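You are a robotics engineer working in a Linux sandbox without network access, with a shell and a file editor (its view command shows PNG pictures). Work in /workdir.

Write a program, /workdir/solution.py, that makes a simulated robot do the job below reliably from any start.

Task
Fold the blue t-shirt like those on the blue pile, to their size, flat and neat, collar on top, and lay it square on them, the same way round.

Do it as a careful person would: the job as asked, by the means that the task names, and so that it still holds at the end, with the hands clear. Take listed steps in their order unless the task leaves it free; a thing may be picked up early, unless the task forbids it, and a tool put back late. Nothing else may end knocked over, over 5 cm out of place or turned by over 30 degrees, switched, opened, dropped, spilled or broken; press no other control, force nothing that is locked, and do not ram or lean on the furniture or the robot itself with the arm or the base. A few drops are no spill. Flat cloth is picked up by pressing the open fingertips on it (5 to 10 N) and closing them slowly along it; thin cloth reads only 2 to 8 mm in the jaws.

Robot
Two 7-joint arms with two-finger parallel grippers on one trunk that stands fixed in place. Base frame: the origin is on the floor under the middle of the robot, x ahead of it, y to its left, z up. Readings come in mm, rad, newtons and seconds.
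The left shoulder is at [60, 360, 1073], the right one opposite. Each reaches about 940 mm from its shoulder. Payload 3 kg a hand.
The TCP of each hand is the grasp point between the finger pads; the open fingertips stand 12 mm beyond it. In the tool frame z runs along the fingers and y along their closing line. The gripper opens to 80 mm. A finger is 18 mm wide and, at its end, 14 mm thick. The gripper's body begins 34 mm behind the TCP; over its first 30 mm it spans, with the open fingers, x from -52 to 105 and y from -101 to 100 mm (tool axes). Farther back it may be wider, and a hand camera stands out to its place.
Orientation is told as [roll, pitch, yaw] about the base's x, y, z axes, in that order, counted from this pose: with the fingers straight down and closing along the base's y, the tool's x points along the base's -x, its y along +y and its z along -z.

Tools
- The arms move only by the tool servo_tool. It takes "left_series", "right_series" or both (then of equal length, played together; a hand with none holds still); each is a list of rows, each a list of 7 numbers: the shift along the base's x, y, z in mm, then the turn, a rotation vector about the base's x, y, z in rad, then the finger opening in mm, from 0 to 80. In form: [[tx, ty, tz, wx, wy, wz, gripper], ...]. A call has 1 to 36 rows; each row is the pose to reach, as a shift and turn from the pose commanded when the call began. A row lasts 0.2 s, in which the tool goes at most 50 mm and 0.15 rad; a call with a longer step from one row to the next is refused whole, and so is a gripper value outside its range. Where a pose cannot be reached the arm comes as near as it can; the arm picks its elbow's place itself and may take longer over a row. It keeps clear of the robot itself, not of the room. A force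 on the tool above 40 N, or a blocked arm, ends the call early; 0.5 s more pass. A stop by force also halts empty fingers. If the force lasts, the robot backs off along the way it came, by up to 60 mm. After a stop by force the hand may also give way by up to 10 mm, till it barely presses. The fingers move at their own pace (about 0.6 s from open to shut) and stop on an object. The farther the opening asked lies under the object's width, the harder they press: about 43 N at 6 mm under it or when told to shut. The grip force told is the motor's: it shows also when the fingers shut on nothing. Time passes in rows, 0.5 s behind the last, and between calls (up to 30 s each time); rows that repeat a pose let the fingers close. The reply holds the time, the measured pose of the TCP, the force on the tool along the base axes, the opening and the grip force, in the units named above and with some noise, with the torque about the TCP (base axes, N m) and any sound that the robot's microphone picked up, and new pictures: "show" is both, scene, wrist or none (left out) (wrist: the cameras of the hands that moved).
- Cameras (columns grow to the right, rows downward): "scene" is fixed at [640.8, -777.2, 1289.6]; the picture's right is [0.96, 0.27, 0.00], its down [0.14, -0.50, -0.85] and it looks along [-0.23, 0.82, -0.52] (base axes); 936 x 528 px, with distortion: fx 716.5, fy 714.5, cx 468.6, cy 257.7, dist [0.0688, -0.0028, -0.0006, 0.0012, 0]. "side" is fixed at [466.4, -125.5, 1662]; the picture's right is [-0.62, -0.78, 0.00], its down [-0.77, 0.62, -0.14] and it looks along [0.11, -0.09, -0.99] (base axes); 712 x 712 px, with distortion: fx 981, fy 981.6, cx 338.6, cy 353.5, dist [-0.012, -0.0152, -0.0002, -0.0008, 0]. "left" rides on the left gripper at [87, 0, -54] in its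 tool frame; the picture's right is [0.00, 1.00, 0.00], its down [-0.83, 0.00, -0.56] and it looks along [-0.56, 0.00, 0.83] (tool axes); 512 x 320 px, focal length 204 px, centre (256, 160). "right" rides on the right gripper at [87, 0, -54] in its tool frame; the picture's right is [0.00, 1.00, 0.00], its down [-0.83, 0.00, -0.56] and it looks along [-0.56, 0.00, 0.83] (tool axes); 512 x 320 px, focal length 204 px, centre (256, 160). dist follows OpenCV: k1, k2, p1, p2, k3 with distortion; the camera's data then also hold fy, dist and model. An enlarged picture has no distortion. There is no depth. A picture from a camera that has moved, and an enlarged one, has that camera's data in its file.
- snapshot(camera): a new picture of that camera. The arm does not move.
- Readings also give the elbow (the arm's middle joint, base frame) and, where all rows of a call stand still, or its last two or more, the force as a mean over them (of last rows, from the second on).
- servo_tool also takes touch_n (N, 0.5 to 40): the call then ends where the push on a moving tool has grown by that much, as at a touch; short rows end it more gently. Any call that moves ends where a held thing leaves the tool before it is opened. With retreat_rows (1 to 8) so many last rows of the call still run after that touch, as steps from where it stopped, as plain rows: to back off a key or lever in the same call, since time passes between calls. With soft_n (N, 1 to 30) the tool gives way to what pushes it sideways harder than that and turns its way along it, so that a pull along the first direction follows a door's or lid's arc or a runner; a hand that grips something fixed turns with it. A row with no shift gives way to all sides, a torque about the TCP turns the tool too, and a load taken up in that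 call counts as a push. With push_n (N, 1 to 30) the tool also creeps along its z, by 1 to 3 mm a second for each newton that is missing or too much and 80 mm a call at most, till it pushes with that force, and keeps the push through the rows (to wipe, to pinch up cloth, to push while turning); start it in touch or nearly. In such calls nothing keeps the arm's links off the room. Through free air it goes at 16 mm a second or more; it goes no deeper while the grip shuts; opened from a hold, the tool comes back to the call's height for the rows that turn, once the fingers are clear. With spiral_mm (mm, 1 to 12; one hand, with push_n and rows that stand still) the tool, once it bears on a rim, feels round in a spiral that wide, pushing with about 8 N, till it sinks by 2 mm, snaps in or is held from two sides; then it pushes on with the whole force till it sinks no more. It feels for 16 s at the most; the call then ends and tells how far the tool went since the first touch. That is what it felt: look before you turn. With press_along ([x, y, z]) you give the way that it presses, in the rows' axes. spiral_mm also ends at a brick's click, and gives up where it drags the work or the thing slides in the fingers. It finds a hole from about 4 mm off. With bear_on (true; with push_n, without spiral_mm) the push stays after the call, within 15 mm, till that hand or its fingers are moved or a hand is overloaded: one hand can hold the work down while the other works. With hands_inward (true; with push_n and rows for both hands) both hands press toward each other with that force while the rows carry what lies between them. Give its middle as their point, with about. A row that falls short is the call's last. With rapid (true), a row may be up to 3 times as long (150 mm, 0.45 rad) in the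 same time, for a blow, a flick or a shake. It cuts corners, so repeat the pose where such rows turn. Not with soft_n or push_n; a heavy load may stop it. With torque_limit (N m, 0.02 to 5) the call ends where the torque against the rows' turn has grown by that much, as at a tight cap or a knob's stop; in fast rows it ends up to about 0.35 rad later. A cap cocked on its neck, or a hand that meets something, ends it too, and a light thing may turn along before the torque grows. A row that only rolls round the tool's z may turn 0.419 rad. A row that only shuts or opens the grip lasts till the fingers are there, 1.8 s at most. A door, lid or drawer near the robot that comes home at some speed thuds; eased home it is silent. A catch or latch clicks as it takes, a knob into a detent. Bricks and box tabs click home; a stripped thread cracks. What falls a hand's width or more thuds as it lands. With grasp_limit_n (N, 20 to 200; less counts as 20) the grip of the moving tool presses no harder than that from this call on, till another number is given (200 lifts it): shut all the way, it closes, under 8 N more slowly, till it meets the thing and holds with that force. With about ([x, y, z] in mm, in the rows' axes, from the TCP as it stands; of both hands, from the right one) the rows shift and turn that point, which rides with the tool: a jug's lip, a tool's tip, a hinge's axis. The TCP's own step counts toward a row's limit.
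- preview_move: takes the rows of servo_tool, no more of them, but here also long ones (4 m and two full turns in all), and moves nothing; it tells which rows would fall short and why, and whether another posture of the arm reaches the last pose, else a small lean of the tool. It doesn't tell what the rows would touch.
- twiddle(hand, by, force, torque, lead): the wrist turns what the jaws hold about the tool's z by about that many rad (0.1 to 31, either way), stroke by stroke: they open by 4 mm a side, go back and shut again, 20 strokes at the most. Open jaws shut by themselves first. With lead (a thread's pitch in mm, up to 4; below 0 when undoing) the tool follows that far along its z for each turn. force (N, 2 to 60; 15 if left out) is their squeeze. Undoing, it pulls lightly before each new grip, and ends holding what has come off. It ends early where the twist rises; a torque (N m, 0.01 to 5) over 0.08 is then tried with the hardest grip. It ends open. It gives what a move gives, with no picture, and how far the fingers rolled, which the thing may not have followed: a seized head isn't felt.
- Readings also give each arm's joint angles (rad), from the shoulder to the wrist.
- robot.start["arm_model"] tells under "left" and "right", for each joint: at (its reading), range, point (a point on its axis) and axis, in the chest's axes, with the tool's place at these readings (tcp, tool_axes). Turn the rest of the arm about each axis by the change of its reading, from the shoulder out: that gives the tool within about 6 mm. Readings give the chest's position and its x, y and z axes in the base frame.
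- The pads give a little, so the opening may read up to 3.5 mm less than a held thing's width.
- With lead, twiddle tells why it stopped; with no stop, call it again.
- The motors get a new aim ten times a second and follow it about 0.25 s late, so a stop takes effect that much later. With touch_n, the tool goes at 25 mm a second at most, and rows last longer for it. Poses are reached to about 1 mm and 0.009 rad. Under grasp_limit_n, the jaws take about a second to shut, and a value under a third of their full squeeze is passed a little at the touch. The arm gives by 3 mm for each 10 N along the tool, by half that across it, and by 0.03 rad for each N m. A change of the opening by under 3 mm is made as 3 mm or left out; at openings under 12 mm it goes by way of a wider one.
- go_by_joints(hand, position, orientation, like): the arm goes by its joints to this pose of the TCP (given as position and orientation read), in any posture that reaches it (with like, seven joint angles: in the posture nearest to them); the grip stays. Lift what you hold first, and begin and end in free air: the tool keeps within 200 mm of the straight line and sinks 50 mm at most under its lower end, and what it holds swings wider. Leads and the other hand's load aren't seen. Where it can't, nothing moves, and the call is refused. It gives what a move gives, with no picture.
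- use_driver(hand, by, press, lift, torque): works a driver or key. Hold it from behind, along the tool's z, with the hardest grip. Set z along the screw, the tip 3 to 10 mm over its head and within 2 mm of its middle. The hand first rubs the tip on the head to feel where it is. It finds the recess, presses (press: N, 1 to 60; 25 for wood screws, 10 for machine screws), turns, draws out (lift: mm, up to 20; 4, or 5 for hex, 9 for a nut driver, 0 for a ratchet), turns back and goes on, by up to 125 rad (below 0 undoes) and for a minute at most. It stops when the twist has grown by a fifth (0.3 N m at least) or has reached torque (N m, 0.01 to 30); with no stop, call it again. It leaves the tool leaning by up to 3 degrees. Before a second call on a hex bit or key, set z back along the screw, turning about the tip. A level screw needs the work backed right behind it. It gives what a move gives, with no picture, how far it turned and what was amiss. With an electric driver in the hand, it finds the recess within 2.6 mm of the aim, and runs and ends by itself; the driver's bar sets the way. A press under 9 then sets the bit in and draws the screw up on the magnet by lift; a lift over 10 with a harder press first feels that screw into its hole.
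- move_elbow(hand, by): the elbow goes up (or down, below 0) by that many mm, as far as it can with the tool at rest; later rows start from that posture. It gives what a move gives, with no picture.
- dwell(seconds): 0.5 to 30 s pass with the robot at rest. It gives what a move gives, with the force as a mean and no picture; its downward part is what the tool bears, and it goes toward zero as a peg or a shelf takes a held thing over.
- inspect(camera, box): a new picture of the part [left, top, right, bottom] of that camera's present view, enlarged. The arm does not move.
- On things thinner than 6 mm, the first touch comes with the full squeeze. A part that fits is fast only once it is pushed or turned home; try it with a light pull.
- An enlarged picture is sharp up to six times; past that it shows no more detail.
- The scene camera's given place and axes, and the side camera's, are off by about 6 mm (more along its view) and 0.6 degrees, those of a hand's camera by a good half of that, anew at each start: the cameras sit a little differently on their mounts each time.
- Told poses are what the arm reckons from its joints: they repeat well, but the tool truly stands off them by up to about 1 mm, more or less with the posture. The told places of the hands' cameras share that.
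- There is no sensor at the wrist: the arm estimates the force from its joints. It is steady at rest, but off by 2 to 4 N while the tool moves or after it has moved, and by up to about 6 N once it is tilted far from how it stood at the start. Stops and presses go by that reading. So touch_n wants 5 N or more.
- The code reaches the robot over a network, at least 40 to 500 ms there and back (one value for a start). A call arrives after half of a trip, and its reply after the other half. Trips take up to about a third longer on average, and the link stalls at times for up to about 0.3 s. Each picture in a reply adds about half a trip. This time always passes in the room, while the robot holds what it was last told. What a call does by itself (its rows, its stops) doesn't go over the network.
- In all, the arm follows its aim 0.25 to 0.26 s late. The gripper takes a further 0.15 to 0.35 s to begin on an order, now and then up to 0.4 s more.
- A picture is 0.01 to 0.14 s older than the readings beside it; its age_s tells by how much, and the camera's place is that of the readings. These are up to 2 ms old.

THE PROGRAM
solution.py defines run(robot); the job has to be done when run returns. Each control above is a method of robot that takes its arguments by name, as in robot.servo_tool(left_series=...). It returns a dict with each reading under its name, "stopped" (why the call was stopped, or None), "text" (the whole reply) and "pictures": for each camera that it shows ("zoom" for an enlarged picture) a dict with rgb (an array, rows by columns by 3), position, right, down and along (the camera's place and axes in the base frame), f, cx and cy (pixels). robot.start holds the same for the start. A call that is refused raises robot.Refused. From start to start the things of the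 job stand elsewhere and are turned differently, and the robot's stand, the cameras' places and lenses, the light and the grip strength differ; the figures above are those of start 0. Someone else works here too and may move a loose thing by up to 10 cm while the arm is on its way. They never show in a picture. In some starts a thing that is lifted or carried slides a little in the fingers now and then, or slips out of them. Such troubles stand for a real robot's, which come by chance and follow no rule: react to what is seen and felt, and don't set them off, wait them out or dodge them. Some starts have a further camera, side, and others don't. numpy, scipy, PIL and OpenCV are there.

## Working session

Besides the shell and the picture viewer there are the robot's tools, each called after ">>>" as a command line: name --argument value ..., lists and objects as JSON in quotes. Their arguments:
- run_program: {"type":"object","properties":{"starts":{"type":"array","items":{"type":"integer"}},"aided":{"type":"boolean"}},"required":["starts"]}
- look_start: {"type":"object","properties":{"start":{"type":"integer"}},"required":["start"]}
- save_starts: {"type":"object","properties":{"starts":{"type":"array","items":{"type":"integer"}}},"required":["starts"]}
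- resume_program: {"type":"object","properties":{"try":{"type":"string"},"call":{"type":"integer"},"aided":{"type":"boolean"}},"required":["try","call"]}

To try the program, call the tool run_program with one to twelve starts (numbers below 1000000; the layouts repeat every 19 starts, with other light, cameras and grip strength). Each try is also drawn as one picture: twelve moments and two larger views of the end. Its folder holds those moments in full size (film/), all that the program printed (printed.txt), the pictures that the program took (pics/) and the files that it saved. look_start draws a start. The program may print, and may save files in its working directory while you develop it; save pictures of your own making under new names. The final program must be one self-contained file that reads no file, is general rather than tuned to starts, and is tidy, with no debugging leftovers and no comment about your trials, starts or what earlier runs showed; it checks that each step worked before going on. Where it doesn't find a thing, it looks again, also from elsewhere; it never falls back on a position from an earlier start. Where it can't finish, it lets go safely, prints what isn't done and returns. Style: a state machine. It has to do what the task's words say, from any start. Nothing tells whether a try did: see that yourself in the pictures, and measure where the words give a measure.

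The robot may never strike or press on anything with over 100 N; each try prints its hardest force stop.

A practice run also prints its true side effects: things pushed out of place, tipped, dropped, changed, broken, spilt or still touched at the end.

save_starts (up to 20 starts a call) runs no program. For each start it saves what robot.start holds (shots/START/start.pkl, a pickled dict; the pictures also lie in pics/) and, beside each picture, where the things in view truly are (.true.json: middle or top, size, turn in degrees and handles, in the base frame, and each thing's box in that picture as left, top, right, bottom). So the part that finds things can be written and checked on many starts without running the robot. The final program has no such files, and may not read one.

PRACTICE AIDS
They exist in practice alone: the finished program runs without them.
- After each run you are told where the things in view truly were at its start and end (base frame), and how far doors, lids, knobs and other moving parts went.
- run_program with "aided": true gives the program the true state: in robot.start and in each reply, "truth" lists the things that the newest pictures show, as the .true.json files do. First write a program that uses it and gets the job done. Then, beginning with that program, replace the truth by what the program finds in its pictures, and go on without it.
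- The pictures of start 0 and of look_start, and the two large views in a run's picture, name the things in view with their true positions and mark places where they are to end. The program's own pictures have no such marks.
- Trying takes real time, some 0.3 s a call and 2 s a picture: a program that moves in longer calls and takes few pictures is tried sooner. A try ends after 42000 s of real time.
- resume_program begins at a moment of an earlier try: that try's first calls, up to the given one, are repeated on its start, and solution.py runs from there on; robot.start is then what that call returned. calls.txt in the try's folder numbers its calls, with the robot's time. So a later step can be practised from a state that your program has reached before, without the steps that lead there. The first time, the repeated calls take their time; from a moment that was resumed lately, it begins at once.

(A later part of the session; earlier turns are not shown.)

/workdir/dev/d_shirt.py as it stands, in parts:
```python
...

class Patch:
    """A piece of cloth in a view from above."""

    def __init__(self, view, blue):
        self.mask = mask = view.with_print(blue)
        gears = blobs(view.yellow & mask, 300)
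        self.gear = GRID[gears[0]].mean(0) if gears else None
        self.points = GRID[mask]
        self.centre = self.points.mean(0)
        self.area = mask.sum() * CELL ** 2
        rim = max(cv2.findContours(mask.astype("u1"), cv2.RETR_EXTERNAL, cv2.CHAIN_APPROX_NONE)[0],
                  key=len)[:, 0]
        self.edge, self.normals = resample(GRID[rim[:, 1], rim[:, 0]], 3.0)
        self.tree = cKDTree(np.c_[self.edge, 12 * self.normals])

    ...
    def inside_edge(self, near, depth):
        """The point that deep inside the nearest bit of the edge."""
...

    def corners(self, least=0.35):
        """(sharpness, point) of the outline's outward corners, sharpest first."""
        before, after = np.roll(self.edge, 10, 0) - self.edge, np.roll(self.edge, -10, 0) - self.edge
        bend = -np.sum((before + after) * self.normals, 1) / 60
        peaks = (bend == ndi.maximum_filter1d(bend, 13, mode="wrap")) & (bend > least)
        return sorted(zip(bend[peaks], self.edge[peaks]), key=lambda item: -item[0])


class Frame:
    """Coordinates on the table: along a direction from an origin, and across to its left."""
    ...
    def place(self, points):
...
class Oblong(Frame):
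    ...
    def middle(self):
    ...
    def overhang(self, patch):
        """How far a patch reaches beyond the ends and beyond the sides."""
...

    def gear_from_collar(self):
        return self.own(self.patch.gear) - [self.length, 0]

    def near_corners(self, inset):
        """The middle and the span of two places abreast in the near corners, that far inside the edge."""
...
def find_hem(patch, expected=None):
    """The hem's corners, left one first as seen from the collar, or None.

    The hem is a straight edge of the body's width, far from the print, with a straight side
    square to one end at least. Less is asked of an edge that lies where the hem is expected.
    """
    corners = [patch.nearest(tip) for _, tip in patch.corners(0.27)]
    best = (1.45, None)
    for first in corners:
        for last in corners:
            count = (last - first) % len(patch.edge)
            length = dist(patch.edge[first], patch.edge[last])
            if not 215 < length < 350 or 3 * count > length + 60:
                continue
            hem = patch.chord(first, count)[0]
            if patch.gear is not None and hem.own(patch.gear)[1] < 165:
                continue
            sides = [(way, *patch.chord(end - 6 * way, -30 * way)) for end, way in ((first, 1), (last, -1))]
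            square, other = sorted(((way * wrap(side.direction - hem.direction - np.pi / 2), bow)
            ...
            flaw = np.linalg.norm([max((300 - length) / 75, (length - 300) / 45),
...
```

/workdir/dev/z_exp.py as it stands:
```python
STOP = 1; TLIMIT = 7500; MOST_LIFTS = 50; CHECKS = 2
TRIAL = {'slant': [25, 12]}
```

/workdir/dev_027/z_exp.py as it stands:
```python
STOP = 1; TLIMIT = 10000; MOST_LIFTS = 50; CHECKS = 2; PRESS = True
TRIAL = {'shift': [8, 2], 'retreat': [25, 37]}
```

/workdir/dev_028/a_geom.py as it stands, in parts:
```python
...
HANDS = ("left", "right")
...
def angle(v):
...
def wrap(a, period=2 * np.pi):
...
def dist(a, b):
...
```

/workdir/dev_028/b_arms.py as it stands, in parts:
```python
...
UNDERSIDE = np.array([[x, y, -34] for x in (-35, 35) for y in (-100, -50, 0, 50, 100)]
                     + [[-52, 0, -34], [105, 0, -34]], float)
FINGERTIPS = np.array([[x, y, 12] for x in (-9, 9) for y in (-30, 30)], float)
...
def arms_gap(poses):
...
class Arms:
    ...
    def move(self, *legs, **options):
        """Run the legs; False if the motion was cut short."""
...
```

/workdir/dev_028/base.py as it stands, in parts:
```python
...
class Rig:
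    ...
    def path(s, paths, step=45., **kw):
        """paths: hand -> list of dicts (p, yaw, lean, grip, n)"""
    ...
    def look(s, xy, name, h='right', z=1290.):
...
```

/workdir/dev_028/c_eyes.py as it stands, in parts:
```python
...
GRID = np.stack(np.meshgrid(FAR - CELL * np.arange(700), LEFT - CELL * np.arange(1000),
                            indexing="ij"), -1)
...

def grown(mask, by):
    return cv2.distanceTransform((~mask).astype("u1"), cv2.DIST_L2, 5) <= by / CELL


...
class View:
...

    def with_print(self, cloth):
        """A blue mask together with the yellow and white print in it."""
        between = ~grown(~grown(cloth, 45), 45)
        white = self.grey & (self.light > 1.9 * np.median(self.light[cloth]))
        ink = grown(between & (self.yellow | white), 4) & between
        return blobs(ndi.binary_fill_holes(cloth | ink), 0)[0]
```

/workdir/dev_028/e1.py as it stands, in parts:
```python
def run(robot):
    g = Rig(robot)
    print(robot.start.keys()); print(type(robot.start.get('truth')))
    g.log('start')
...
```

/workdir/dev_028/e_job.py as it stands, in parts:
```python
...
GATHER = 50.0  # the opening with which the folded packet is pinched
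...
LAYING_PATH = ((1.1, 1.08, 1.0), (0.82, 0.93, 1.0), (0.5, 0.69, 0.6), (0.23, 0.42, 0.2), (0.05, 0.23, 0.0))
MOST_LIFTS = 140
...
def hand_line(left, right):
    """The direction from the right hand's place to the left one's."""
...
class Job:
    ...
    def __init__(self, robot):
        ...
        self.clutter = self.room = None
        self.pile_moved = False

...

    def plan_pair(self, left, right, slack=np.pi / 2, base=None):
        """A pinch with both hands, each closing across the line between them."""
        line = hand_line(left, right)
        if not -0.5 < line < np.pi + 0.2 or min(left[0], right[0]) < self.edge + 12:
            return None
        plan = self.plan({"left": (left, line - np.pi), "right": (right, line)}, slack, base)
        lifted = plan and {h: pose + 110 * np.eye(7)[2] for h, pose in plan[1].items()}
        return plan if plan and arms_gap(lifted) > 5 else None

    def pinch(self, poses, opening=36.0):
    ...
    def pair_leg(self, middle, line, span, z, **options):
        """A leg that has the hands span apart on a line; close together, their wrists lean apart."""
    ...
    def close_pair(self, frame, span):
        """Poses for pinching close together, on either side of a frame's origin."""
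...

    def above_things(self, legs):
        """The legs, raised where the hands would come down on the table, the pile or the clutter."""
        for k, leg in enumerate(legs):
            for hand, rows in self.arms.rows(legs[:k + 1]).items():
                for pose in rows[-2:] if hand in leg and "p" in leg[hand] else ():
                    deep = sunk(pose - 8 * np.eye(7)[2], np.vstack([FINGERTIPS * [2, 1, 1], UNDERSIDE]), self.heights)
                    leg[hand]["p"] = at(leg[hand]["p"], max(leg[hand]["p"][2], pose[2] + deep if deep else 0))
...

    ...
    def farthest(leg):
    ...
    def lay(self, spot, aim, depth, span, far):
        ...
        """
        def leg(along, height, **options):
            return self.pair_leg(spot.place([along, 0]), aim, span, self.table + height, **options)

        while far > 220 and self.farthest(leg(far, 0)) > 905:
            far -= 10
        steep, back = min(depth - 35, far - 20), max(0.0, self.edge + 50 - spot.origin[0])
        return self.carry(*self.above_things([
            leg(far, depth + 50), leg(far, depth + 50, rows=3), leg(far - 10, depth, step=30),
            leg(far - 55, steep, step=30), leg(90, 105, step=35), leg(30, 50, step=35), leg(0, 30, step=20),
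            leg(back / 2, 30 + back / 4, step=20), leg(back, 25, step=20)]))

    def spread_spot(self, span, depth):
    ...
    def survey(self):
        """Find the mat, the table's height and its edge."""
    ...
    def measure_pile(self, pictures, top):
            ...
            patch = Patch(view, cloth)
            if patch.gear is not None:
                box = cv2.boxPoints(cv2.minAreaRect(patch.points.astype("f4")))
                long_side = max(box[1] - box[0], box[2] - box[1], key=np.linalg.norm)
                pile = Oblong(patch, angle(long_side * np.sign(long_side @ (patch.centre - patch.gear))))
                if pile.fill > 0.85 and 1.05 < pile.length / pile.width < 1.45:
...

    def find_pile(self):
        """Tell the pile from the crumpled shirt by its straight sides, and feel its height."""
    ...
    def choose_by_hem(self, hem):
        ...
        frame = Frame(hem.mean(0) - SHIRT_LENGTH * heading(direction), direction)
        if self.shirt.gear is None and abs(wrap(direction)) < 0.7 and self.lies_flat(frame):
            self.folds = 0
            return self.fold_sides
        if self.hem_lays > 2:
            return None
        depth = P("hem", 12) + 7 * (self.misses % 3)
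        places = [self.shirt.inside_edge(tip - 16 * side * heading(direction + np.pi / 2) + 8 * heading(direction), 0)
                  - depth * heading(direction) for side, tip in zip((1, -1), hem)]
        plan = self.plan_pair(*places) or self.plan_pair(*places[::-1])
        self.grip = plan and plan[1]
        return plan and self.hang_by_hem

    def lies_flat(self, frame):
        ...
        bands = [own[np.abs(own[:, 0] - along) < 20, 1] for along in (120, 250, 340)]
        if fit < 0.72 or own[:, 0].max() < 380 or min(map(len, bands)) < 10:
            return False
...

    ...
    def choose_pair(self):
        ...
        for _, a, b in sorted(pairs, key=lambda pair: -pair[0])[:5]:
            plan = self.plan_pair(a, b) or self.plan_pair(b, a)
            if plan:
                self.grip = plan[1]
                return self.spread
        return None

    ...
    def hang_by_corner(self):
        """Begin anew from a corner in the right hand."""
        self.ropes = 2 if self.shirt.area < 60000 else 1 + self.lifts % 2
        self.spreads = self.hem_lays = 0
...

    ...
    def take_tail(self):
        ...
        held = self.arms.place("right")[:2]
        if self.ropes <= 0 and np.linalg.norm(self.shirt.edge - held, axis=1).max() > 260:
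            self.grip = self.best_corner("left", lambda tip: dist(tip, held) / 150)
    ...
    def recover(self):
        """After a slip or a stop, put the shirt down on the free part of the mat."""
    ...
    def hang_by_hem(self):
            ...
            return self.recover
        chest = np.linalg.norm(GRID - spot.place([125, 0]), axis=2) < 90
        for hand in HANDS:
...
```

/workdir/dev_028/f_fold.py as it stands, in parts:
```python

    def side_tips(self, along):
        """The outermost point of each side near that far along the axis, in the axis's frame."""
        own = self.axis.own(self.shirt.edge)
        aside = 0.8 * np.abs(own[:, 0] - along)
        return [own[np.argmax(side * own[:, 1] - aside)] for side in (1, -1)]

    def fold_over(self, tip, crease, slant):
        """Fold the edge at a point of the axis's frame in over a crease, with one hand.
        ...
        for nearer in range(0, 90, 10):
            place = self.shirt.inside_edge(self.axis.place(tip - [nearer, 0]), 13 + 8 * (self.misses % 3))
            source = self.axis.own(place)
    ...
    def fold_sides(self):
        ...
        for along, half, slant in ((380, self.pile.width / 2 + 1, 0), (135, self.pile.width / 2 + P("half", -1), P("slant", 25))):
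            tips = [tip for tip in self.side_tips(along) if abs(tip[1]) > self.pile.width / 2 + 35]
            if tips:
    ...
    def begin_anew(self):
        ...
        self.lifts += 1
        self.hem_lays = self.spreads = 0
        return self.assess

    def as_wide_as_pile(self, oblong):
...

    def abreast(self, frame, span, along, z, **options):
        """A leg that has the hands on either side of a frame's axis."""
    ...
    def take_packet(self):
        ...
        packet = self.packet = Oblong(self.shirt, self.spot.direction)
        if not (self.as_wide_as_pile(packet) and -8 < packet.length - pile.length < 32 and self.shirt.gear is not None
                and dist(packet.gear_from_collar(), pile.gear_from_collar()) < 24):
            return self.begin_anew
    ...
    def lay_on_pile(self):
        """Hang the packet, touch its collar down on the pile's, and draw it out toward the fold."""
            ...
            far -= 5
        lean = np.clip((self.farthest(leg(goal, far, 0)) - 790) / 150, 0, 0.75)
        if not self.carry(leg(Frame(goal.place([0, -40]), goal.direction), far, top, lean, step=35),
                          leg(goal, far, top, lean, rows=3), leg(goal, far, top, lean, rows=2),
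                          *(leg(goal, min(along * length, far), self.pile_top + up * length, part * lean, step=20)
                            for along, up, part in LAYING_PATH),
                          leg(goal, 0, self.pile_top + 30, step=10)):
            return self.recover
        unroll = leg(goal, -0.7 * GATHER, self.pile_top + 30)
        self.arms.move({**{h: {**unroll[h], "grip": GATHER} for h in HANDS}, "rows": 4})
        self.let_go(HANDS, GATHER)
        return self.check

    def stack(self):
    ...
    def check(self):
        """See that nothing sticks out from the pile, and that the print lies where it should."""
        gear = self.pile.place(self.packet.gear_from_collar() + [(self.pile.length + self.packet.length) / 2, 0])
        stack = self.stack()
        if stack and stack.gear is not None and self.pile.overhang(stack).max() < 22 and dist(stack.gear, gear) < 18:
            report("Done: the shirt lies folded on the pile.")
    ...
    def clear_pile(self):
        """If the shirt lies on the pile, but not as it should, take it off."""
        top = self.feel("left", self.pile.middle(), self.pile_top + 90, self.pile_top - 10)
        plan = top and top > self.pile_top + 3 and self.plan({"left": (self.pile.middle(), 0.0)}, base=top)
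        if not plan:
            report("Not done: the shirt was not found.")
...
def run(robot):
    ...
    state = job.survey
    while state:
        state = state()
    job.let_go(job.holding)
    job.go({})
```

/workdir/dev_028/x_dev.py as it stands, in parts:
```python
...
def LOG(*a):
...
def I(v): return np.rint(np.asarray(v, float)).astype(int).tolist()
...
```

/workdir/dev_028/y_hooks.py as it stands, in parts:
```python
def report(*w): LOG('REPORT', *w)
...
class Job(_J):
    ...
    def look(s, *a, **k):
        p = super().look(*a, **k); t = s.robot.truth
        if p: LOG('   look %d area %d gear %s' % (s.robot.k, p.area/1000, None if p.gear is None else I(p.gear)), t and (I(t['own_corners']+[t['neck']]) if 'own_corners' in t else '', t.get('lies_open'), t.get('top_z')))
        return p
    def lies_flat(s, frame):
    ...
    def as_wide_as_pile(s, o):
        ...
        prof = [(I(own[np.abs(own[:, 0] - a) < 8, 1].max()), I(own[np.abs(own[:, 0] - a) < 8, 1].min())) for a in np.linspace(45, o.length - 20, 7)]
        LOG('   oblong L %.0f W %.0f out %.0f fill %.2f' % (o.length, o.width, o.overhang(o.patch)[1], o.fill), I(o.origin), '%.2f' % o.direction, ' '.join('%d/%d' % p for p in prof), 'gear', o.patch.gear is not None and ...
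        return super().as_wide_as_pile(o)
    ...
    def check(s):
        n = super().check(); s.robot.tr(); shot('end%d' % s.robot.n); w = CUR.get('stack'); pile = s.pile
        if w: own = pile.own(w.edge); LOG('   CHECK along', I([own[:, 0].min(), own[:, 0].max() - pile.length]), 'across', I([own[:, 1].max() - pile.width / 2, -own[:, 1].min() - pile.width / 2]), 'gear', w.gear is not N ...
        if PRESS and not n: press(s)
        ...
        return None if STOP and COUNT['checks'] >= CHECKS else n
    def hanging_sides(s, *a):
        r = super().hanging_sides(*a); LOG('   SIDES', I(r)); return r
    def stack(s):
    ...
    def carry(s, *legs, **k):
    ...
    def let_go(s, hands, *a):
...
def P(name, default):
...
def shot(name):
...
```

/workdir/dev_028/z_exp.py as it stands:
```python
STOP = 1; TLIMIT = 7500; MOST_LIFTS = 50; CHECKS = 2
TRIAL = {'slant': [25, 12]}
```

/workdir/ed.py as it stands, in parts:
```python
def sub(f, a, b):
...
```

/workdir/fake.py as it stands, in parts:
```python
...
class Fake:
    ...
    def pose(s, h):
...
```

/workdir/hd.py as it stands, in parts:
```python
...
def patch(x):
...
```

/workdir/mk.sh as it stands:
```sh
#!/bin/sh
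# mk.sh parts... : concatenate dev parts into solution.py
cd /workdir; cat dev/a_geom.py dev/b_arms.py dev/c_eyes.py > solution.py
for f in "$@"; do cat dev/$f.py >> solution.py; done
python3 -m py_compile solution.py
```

View /workdir/v/a.jpg

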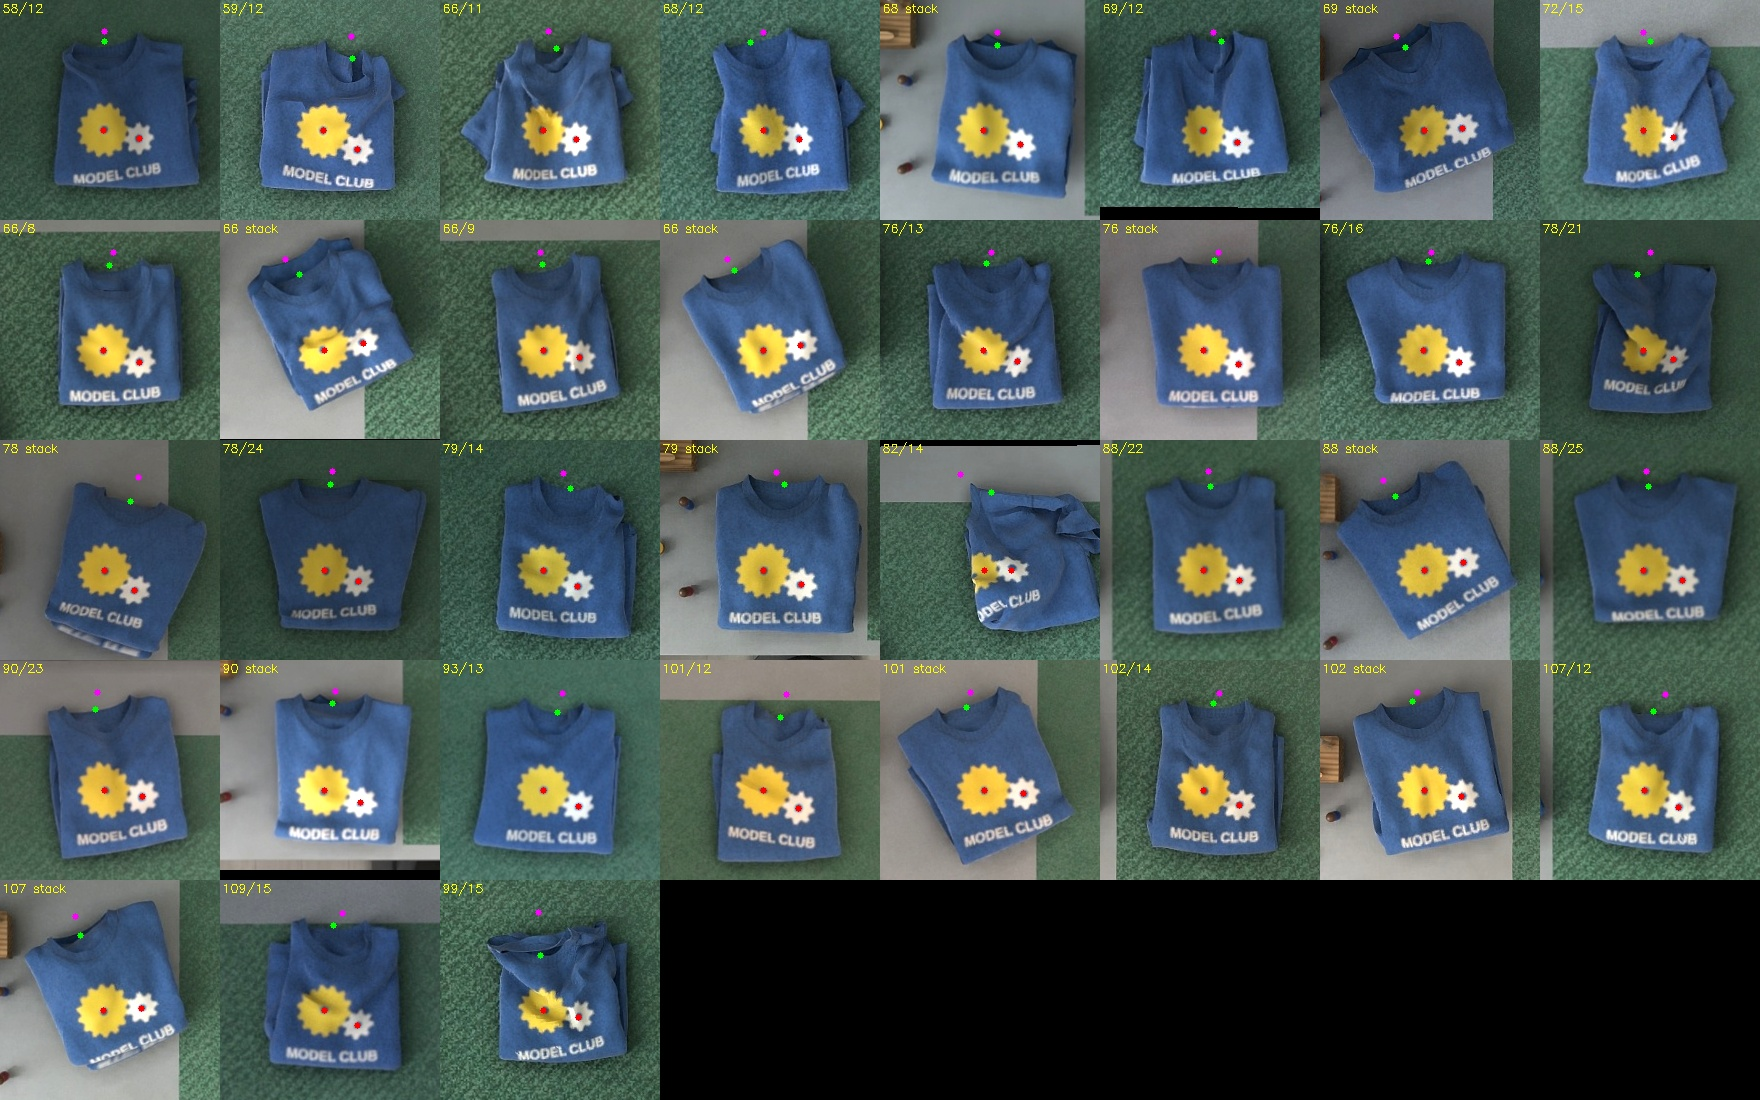

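```bash
cd /workdir && cat > /tmp/e2.py <<'E'
import sys; sys.path.insert(0,'/workdir')
from ed import sub
# print frame
sub('c_eyes','''        white = self.grey & (self.light > 1.9 * np.median(self.light[cloth]))
        ink = grown(between & (self.yellow | white), 4) & between
''','''        ink = grown(between & (self.yellow | self.white(cloth)), 4) & between
''')
sub('c_eyes','''    def with_print(self, cloth):''','''    def white(self, cloth):
        """What is white beside the blue of this cloth."""
        return self.grey & (self.light > 1.9 * np.median(self.light[cloth]))

    def with_print(self, cloth):''')
sub('d_shirt','''        self.gear = GRID[gears[0]].mean(0) if gears else None
''','''        self.motif = find_motif(view, blue, GRID[gears[0]].mean(0)) if gears else None
''')
sub('d_shirt','''class Patch:
''','''def find_motif(view, cloth, gear):
    """The frame of the print on the chest, from its yellow gear toward its white one."""
    bright = view.light > 1.9 * np.median(view.light[cloth])
    white = ndi.binary_fill_holes(bright & ~view.blue & ~grown(view.yellow, 3) & round_about(gear, 85))
    thickest = np.argmax(cv2.GaussianBlur(white.astype("f4"), (0, 0), 9))
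    small = GRID[white & round_about(GRID.reshape(-1, 2)[thickest], 25)]
    return Frame(gear, angle(small.mean(0) - gear) if len(small) else 0.0)


class Patch:
''')
sub('c_eyes','''def grown(mask, by):''','''def round_about(xy, radius):
    return np.linalg.norm(GRID - xy, axis=2) < radius


def grown(mask, by):''')
sub('c_eyes','''    def white(self, cloth):
        """What is white beside the blue of this cloth."""
        return self.grey & (self.light > 1.9 * np.median(self.light[cloth]))

''','')
sub('c_eyes','''        ink = grown(between & (self.yellow | self.white(cloth)), 4) & between
''','''        white = self.grey & (self.light > 1.9 * np.median(self.light[cloth]))
        ink = grown(between & (self.yellow | white), 4) & between
''')
sub('d_shirt','''    def gear_from_collar(self):
        return self.own(self.patch.gear) - [self.length, 0]

''','')
sub('d_shirt','''patch.gear is not None and hem.own(patch.gear)[1] < 165''','''patch.motif and hem.own(patch.motif.origin)[1] < 165''')
sub('e_job','''            if patch.gear is not None:''','''            if patch.motif:''')
sub('e_job','''(patch.centre - patch.gear)''','''(patch.centre - patch.motif.origin)''')
sub('e_job','''np.linalg.norm(GRID - spot.place([125, 0]), axis=2) < 90''','''round_about(spot.place([125, 0]), 90)''')
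sub('e_job','''    def plan_pair(self, left, right, slack=np.pi / 2, base=None):
        """A pinch with both hands, each closing across the line between them."""
        line = hand_line(left, right)
        if not -0.5 < line < np.pi + 0.2 or min(left[0], right[0]) < self.edge + 12:
            return None
        plan = self.plan({"left": (left, line - np.pi), "right": (right, line)}, slack, base)
        lifted = plan and {h: pose + 110 * np.eye(7)[2] for h, pose in plan[1].items()}
        return plan if plan and arms_gap(lifted) > 5 else None
''','''    def plan_pair(self, first, second):
        """Poses for a pinch with both hands, if possible the left one at the first place; or None."""
        for left, right in ((first, second), (second, first)):
            line = hand_line(left, right)
            if -0.5 < line < np.pi + 0.2 and min(left[0], right[0]) > self.edge + 12:
                plan = self.plan({"left": (left, line - np.pi), "right": (right, line)})
                if plan and arms_gap({h: pose + 110 * np.eye(7)[2] for h, pose in plan[1].items()}) > 5:
                    return plan[1]
        return None
''')
sub('e_job','''        def leg(along, height, **options):
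            return self.pair_leg(spot.place([along, 0]), aim, span, self.table + height, **options)

        while far > 220 and self.farthest(leg(far, 0)) > 905:
            far -= 10
        steep, back = min(depth - 35, far - 20), max(0.0, self.edge + 50 - spot.origin[0])
        return self.carry(*self.above_things([
            leg(far, depth + 50), leg(far, depth + 50, rows=3), leg(far - 10, depth, step=30),
            leg(far - 55, steep, step=30), leg(90, 105, step=35), leg(30, 50, step=35), leg(0, 30, step=20),
            leg(back / 2, 30 + back / 4, step=20), leg(back, 25, step=20)]))
''','''        def leg(along, height, back=0.0, **options):
            leg = self.pair_leg(spot.place([along, 0]), aim, span, self.table + height, **options)
            for hand in HANDS:
                leg[hand]["p"] += max(0.0, self.edge + 50 - leg[hand]["p"][0]) * back * np.array([1, 0, 1 - back])
            return leg

        while far > 220 and self.farthest(leg(far, 0)) > 905:
            far -= 10
        return self.carry(*self.above_things([
            leg(far, depth + 50), leg(far, depth + 50, rows=3), leg(far - 10, depth, step=30),
            leg(far - 55, min(depth - 35, far - 20), step=30), leg(90, 105, step=35), leg(30, 50, step=35),
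            leg(0, 30, step=20), leg(0, 30, 0.5, step=20), leg(0, 25, 1.0, step=20)]))
''')
sub('e_job','''        if self.shirt.gear is None and abs(wrap(direction)) < 0.7 and self.lies_flat(frame):
            self.folds = 0
            return self.fold_sides
        if self.hem_lays > 2:
            return None
        depth = P("hem", 12) + 7 * (self.misses % 3)
''','''        if not self.shirt.motif and abs(wrap(direction)) < 0.7:
            if self.lies_flat(frame):
                self.folds = 0
                return self.fold_sides
            if self.hem_lays:
                return self.choose_sleeves(frame)
        if self.hem_lays > 2:
            return None
        depth = 12 + 7 * (self.misses % 3)
''')
sub('e_job','''        plan = self.plan_pair(*places) or self.plan_pair(*places[::-1])
        self.grip = plan and plan[1]
        return plan and self.hang_by_hem
''','''        self.grip = self.plan_pair(*places)
        return self.grip and self.hang_by_hem

    def choose_sleeves(self, frame):
        """Hanging by its sleeves brings the shirt's front and back into line."""
        self.grip = self.plan_pair(*(self.shirt.inside_edge(frame.place(tip), 18 + 7 * (self.misses % 3))
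                                     for tip in self.shirt.side_tips(frame, 125)))
        return self.spread if self.grip and self.spreads < 7 else None
''')
sub('e_job','fit < 0.72 or','fit < 0.79 - 0.012 * self.spreads or')
sub('e_job','''            plan = self.plan_pair(a, b) or self.plan_pair(b, a)
            if plan:
                self.grip = plan[1]
                return self.spread
''','''            self.grip = self.plan_pair(a, b)
            if self.grip:
                return self.spread
''')
sub('e_job','''2 if self.shirt.area < 60000 else 1 + self.lifts % 2''','''2 if self.lifts > 3 and self.shirt.area < 50000 else 1''')
sub('e_job','''axis=1).max() > 260:''','''axis=1).max() > 290:''')
sub('d_shirt','''    def corners(self''','''    def side_tips(self, frame, along):
        """The outermost point of each side near that far along a frame, in its coordinates."""
        own = frame.own(self.edge)
        aside = 0.8 * np.abs(own[:, 0] - along)
        return [own[np.argmax(side * own[:, 1] - aside)] for side in (1, -1)]

    def corners(self''')
sub('f_fold','''    def side_tips(self, along):
        """The outermost point of each side near that far along the axis, in the axis's frame."""
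        own = self.axis.own(self.shirt.edge)
        aside = 0.8 * np.abs(own[:, 0] - along)
        return [own[np.argmax(side * own[:, 1] - aside)] for side in (1, -1)]

''','')
sub('f_fold','self.side_tips(along)','self.shirt.side_tips(self.axis, along)')
sub('f_fold','13 + 8 * (self.misses % 3)','9 + 4 * self.folds')
sub('f_fold','self.shirt.gear is None','not self.shirt.motif')
sub('f_fold','''    def abreast(self''','''    def collar_as_on_pile(self, patch, oblong):
        """True if the print lies square in the oblong and puts the collar in the middle of its far end."""
        if not patch.motif:
            return False
        pile, model = self.pile, self.pile.patch.motif
        skew = wrap(patch.motif.direction - oblong.direction - model.direction + pile.direction)
        along, across = oblong.own(patch.motif.place(model.own(pile.place([pile.length, 0]))))
        return abs(skew) < 0.13 and abs(across) < 23 and -10 < along - oblong.length < 30

    def abreast(self''')
sub('f_fold','''< 32 and self.shirt.gear is not None
                and dist(packet.gear_from_collar(), pile.gear_from_collar()) < 24):''','''< 32
                and self.collar_as_on_pile(self.shirt, packet)):''')
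sub('f_fold','> 915:','> 930:')
sub('f_fold','- 790) / 150, 0, 0.75)','- 800) / 118, 0, 1.1)')
sub('f_fold','''        if not self.carry(leg(Frame(goal.place([0, -40]), goal.direction), far, top, lean, step=35),
                          leg(goal, far, top, lean, rows=3), leg(goal, far, top, lean, rows=2),
                          *(leg(goal, min(along * length, far), self.pile_top + up * length, part * lean, step=20)
                            for along, up, part in LAYING_PATH),
                          leg(goal, 0, self.pile_top + 30, step=10)):
            return self.recover
        unroll = leg(goal, -0.7 * GATHER, self.pile_top + 30)
''','''        *down, unroll = self.above_things([
            leg(Frame(goal.place([0, -40]), goal.direction), far, top, lean, step=35),
            leg(goal, far, top, lean, rows=3), leg(goal, far, top, lean, rows=2),
            *(leg(goal, min(along * length, far), self.pile_top + up * length, part * lean, step=20)
              for along, up, part in LAYING_PATH),
            leg(goal, 0, self.pile_top + 30, step=10), leg(goal, -0.7 * GATHER, self.pile_top + 30)], 24)
        if not self.carry(*down):
            return self.recover
''')
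sub('e_job','''    def above_things(self, legs):
        """The legs, raised where the hands would come down on the table, the pile or the clutter."""
''','''    def above_things(self, legs, cover=0.0):
        """The legs, raised where the hands would come down on the table, the pile or the clutter.

        The grippers' bodies also keep above a cover of that thickness.
        """
        lowest = np.vstack([FINGERTIPS * [2, 1, 1], UNDERSIDE + [0, 0, cover]])
''')
sub('e_job','''np.vstack([FINGERTIPS * [2, 1, 1], UNDERSIDE]), self.heights)''','''lowest, self.heights)''')
sub('f_fold','''        gear = self.pile.place(self.packet.gear_from_collar() + [(self.pile.length + self.packet.length) / 2, 0])
''','')
sub('f_fold','''stack and stack.gear is not None and self.pile.overhang(stack).max() < 22 and dist(stack.gear, gear) < 18:''','''stack and self.pile.overhang(stack).max() < 21 and self.collar_as_on_pile(stack, self.pile):''')
s=open('dev/y_hooks.py').read()
s=s.replace('None if p.gear is None else I(p.gear)','p.motif and I(p.motif.origin)').replace('o.patch.gear is not None and I(o.own(o.patch.gear))','o.patch.motif and I(o.own(o.patch.motif.origin))')
s=s.replace(""", 'gear', w.gear is not None and I(pile.own(w.gear) - s.packet.gear_from_collar() - [(pile.length + s.packet.length) / 2, 0]), 'pilegear', I(pile.gear_from_collar()))""",")")
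s=s.replace("    def hanging_sides(s","""    def collar_as_on_pile(s, patch, oblong):
        pile, model = s.pile, s.pile.patch.motif
        if patch.motif: LOG('   COLLAR skew %.2f' % wrap(patch.motif.direction - oblong.direction - model.direction + pile.direction), I(oblong.own(patch.motif.place(model.own(pile.place([pile.length, 0])))) - [oblong.length, 0]))
        return super().collar_as_on_pile(patch, oblong)
    def hanging_sides(s""")
open('dev/y_hooks.py','w').write(s)
E
python3 /tmp/e2.py; grep -n "gear" dev/[a-f]_*.py; cat fake.py | head -70
```

```text
dev/d_shirt.py:29:def find_motif(view, cloth, gear):
dev/d_shirt.py:30:    """The frame of the print on the chest, from its yellow gear toward its white one."""
dev/d_shirt.py:32:    white = ndi.binary_fill_holes(bright & ~view.blue & ~grown(view.yellow, 3) & round_about(gear, 85))
dev/d_shirt.py:35:    return Frame(gear, angle(small.mean(0) - gear) if len(small) else 0.0)
dev/d_shirt.py:43:        gears = blobs(view.yellow & mask, 300)
dev/d_shirt.py:44:        self.motif = find_motif(view, blue, GRID[gears[0]].mean(0)) if gears else None
# kinematic stand-in: python3 fake.py RUNDIR view numbers...   (views are shown in turn after each pinch)
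import sys, glob, os, pickle, cv2, numpy as np
from scipy.spatial.transform import Rotation as R
D = os.path.abspath(sys.argv[1]); seq = [int(a) for a in sys.argv[2:]]
os.makedirs('/tmp/fk', exist_ok=True); os.chdir('/tmp/fk'); os.system('rm -f /tmp/fk/*')
G = {}; exec(open('/workdir/solution.py').read(), G)
DOWN = np.diag([-1., 1, -1])
class Fake:
    class Refused(Exception): pass
    def __init__(s):
        s.p = {'left': np.array([478., 82, 1003]), 'right': np.array([375., -393, 1009])}; s.R = {h: np.eye(3) for h in s.p}; s.g = {h: 80. for h in s.p}
        s.t = 0; s.k = 0; s.mingap = 999; s.start = s.reply()
    def pose(s, h):
        ax = s.R[h] @ DOWN; lean = G['unit'](ax[:2, 2]) * np.arccos(np.clip(-ax[2, 2], -1, 1))
        sp = R.from_rotvec([lean[1], -lean[0], 0]).as_matrix().T @ ax @ DOWN
        return np.array([*s.p[h], G['angle'](sp[:2, 0]), *lean, 0])
    def reply(s, stopped=None):
        r = dict(time_s=s.t, stopped=stopped, text='', pictures={})
        for h in s.p:
            r[h+'_position'] = s.p[h].tolist(); r[h+'_orientation'] = R.from_matrix(s.R[h]).as_euler('xyz').tolist(); r[h+'_grip_width'] = max(s.g[h], 3.)
            r[h+'_elbow'] = G['balls'](h, s.pose(h))[-1, :3]; r[h+'_joint angles'] = [0]*7; r[h+'_contact_force'] = [0, 0, 0]
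        return r
    def servo_tool(s, show=None, touch_n=None, push_n=None, rapid=False, **kw):
        ser = {h: np.array(kw[h+'_series']) for h in s.p if h+'_series' in kw}; p0 = dict(s.p); R0 = dict(s.R); m = 3 if rapid else 1
        if push_n: s.k = min(s.k+1, len(seq)-1)
        for h, a in ser.items():
            assert len(a) <= 36
            st = np.linalg.norm(np.diff(np.vstack([[0]*3, a[:, :3]]), axis=0), axis=1).max(); assert st <= 50*m, ('step', st)
            rs = R.from_rotvec(np.vstack([[0]*3, a[:, 3:6]])); assert (rs[1:]*rs[:-1].inv()).magnitude().max() <= .15*m, 'turn'
        for k in range(len(next(iter(ser.values())))):
            s.t += .2
            for h, a in ser.items():
                s.p[h] = p0[h] + a[k, :3]; s.R[h] = R.from_rotvec(a[k, 3:6]).as_matrix() @ R0[h]; s.g[h] = a[k, 6]
                st = G['stretch'](h, s.pose(h))
                if not 255 < st < 712: G['LOG']('   ?? reach', h, s.p[h].round(), round(st))
            gp = G['gap'](*(G['balls'](h, s.pose(h)) for h in s.p))
            if gp < 10: G['LOG']('   ?? gap', round(gp), s.p['left'].round(), s.p['right'].round())
            if touch_n:
                for h in ser:
                    fl = 753 + (16 if G['CUR']['state'] in ('find_pile', 'check', 'lay_again') else 0)
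                    if s.p[h][2] < fl: s.p[h][2] = fl; return s.reply('touch')
                if len(ser) == 2 and np.linalg.norm(s.p['left']-s.p['right']) > float(os.environ.get('SPAN', 500)): return s.reply('touch')
        s.t += .7
        return s.reply()
    def pic(s, cam, box, zoom):
        ax = s.R[cam] @ DOWN; pos = s.p[cam] + ax @ [87, 0, -54]; rt = ax @ [0, 1, 0]; dn = ax @ [-.83, 0, -.56]; al = ax @ [-.56, 0, .83]
        dn /= np.linalg.norm(dn); al /= np.linalg.norm(al)
        f = 204*zoom; cx = (256-box[0])*zoom; cy = (160-box[1])*zoom
        u, v = np.meshgrid(np.arange((box[2]-box[0])*zoom)+.5, np.arange((box[3]-box[1])*zoom)+.5)
        ray = al + ((u-cx)/f)[..., None]*rt + ((v-cy)/f)[..., None]*dn; P = pos + ray*((743-pos[2])/np.minimum(ray[..., 2:], -1e-3))
        im = cv2.imread(glob.glob(D+'/top_%02d_*' % seq[s.k])[0])[..., ::-1].copy(); im[im.max(2) < 8] = 120
        return dict(rgb=cv2.remap(im, ((600-P[..., 1])/1.5).astype('f4'), ((1150-P[..., 0])/1.5).astype('f4'), 1, borderValue=(120,)*3), position=pos, right=rt, down=dn, along=al, f=f, cx=cx, cy=cy)
    def snapshot(s, camera): return {**s.reply(), 'pictures': {camera: s.pic(camera, [0, 0, 512, 320], 1)}}
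    def inspect(s, camera, box): return {**s.reply(), 'pictures': {'zoom': s.pic(camera, box, 3)}}
    def move_elbow(s, **k): return s.reply()
G['MOST_LIFTS'] = len(seq); J = G['Job']; fs = J.find_spot; spots = []
def spy(s, fp, *a):
    f = fs(s, fp, *a); spots.append((G['CUR']['state'], f.place(fp))); return f
J.find_spot = spy
G['run'](Fake()); print(open('log.txt').read())
out = []
for name, pts in spots:
    im = cv2.imread(glob.glob(D+'/top_03_*')[0])
    for r, c in zip(*G['cell'](pts)): cv2.circle(im, (int(c), int(r)), 4, (0, 0, 255), -1)
    cv2.putText(im, name, (150, 150), 0, 1.2, (255, 255, 255), 2); out.append(cv2.resize(im[100:660, 100:900], (330, 231), interpolation=cv2.INTER_AREA))
pickle.dump(out, open('/tmp/spots_%s.pkl' % os.path.basename(D), 'wb'))
```

```bash
cd /workdir && cat > /tmp/e3.py <<'E'
import sys; sys.path.insert(0,'/workdir')
from ed import sub
sub('e_job','''        if self.ropes <= 0 and np.linalg.norm(self.shirt.edge - held, axis=1).max() > 290:
''','''        drawn_out = np.linalg.norm(self.shirt.edge - held, axis=1).max() > 290
        if self.ropes <= (0 if drawn_out else -2):
''')
sub('e_job','self.pile_moved = False','self.pile_moved = self.laid = False')
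sub('f_fold','''        self.let_go(HANDS, GATHER)
        return self.check''','''        self.let_go(HANDS, GATHER)
        self.laid = True
        return self.check''')
sub('f_fold','''self.pile_top + 90, self.pile_top - 10)
        plan = top and top > self.pile_top + 3 and self.plan({"left": (self.pile.middle(), 0.0)}, base=top)
''','''self.pile_top + 90, self.table - 5)
        there = top and (self.laid or top > self.pile_top + 3)
        plan = there and self.plan({"left": (self.pile.middle(), 0.0)}, base=top)
''')
sub('f_fold','''        self.hem_lays = self.spreads = 0
        return self.recover''','''        self.hem_lays = self.spreads = 0
        self.laid = False
        return self.recover''')
sub('f_fold','''    while state:
        state = state()
    job.let_go''','''    while state:
        try:
            state = state()
        except (ValueError, IndexError):  # an outline that cannot be measured
            state = job.after_misreading
    job.let_go''')
sub('f_fold','''

def run(robot):''','''
    def after_misreading(self):
        """Begin anew from a corner, if the pile and the shirt are known and there is time."""
        self.lifts += 5
        if self.room is None or self.lifts > MOST_LIFTS:
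            report("Not done: the pictures could not be read.")
            return None
        self.recover()
        self.let_go(self.holding)
        return self.hang_by_corner if self.look() else self.clear_pile


def run(robot):''')
E
python3 /tmp/e3.py; cp dev/z_exp.py /tmp/z_batch.py; ./mk.sh d_shirt e_job f_fold x_dev y_hooks z_exp; python3 synth.py runs/021_start66 364 -31 0.03; python3 fake.py /tmp/syn 4 4 5 5 6 7 7 7 7 | cut -c1-170 | tail -32
cat > dev/z_kin.py <<'E'
def FIRST(job):
    def go():
        job.survey(); job.find_pile(); job.look(); job.has_cloth = lambda h: True
        import copy
        p = job.packet = copy.copy(job.pile); p.origin = np.array([job.edge + 190, job.middle[1] - 30]); p.direction = 0.0; p.length = 228
        job.spot = Frame(p.place([18, 0]), 0.0); poses = job.close_pair(job.spot, 143)
        job.go({h: np.r_[q[:2], q[2] + 110, q[3:6], 0] for h, q in poses.items()}); job.holding = set(HANDS); job.twist = {'left': -np.pi, 'right': 0}
        job.hanging_sides = lambda *a: (95, 95)
        def carry(*legs):
            for l in legs:
                ok = job.arms.move(l); r = job.arms.now
                LOG(ok, [(I(l[h]['p']), I(np.subtract(r[h + '_position'], l[h]['p'])), np.round(job.arms.pose[h][4:6], 2).tolist(), np.round(r[h + '_joint angles'], 1).tolist()) for h in HANDS])
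                if l.get('rows') == 2: shot('far')
            return True
        job.carry = carry; job.lay_on_pile()
    return go
E
./mk.sh d_shirt e_job f_fold x_dev y_hooks z_kin
```

```text
[16/173 #86] draw_out
   pinch {'r': ([721, 52, 753], 3.0, [4.0, -0.0, -0.0], 0)}
   spot [426, -230] 0.90
[16/197 #92] take_tail
   look 10 area 42 gear [593, -9] None
[17/200 #96] spread
   pinch {'l': ([721, 52, 753], 3.0, [-2.3, -0.0, -0.0], 0)}
   spot [373, -20] 0.00
   spot [373, -20] 0.00
[18/221 #103] assess
   let go {'l': ([386, 206, 765], 3.0), 'r': ([386, -244, 765], 3.0)}
   look 11 area 42 gear [593, -9] None
[19/227 #108] hang_by_corner
[19/227 #108] draw_out
   pinch {'r': ([531, 47, 753], 3.0, [-0.7, 0.0, -0.0], 0)}
   spot [426, -230] 0.90
[19/250 #114] take_tail
   look 12 area 42 gear [593, -9] None
   let go {'r': ([426, -230, 800], 3.0)}
[20/257 #120] draw_out
   pinch {'r': ([721, 52, 753], 3.0, [4.0, -0.0, -0.0], 0)}
   spot [426, -230] 0.90
[21/281 #126] take_tail
   look 13 area 42 gear [593, -9] None
[22/285 #130] spread
   pinch {'l': ([721, 52, 753], 3.0, [-2.3, -0.0, -0.0], 0)}
   spot [373, -20] 0.00
   spot [373, -20] 0.00
[22/305 #137] assess
   let go {'l': ([386, 206, 765], 3.0), 'r': ([386, -244, 765], 3.0)}
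REPORT Not done: the shirt could not be spread, folded and laid on the pile.
```

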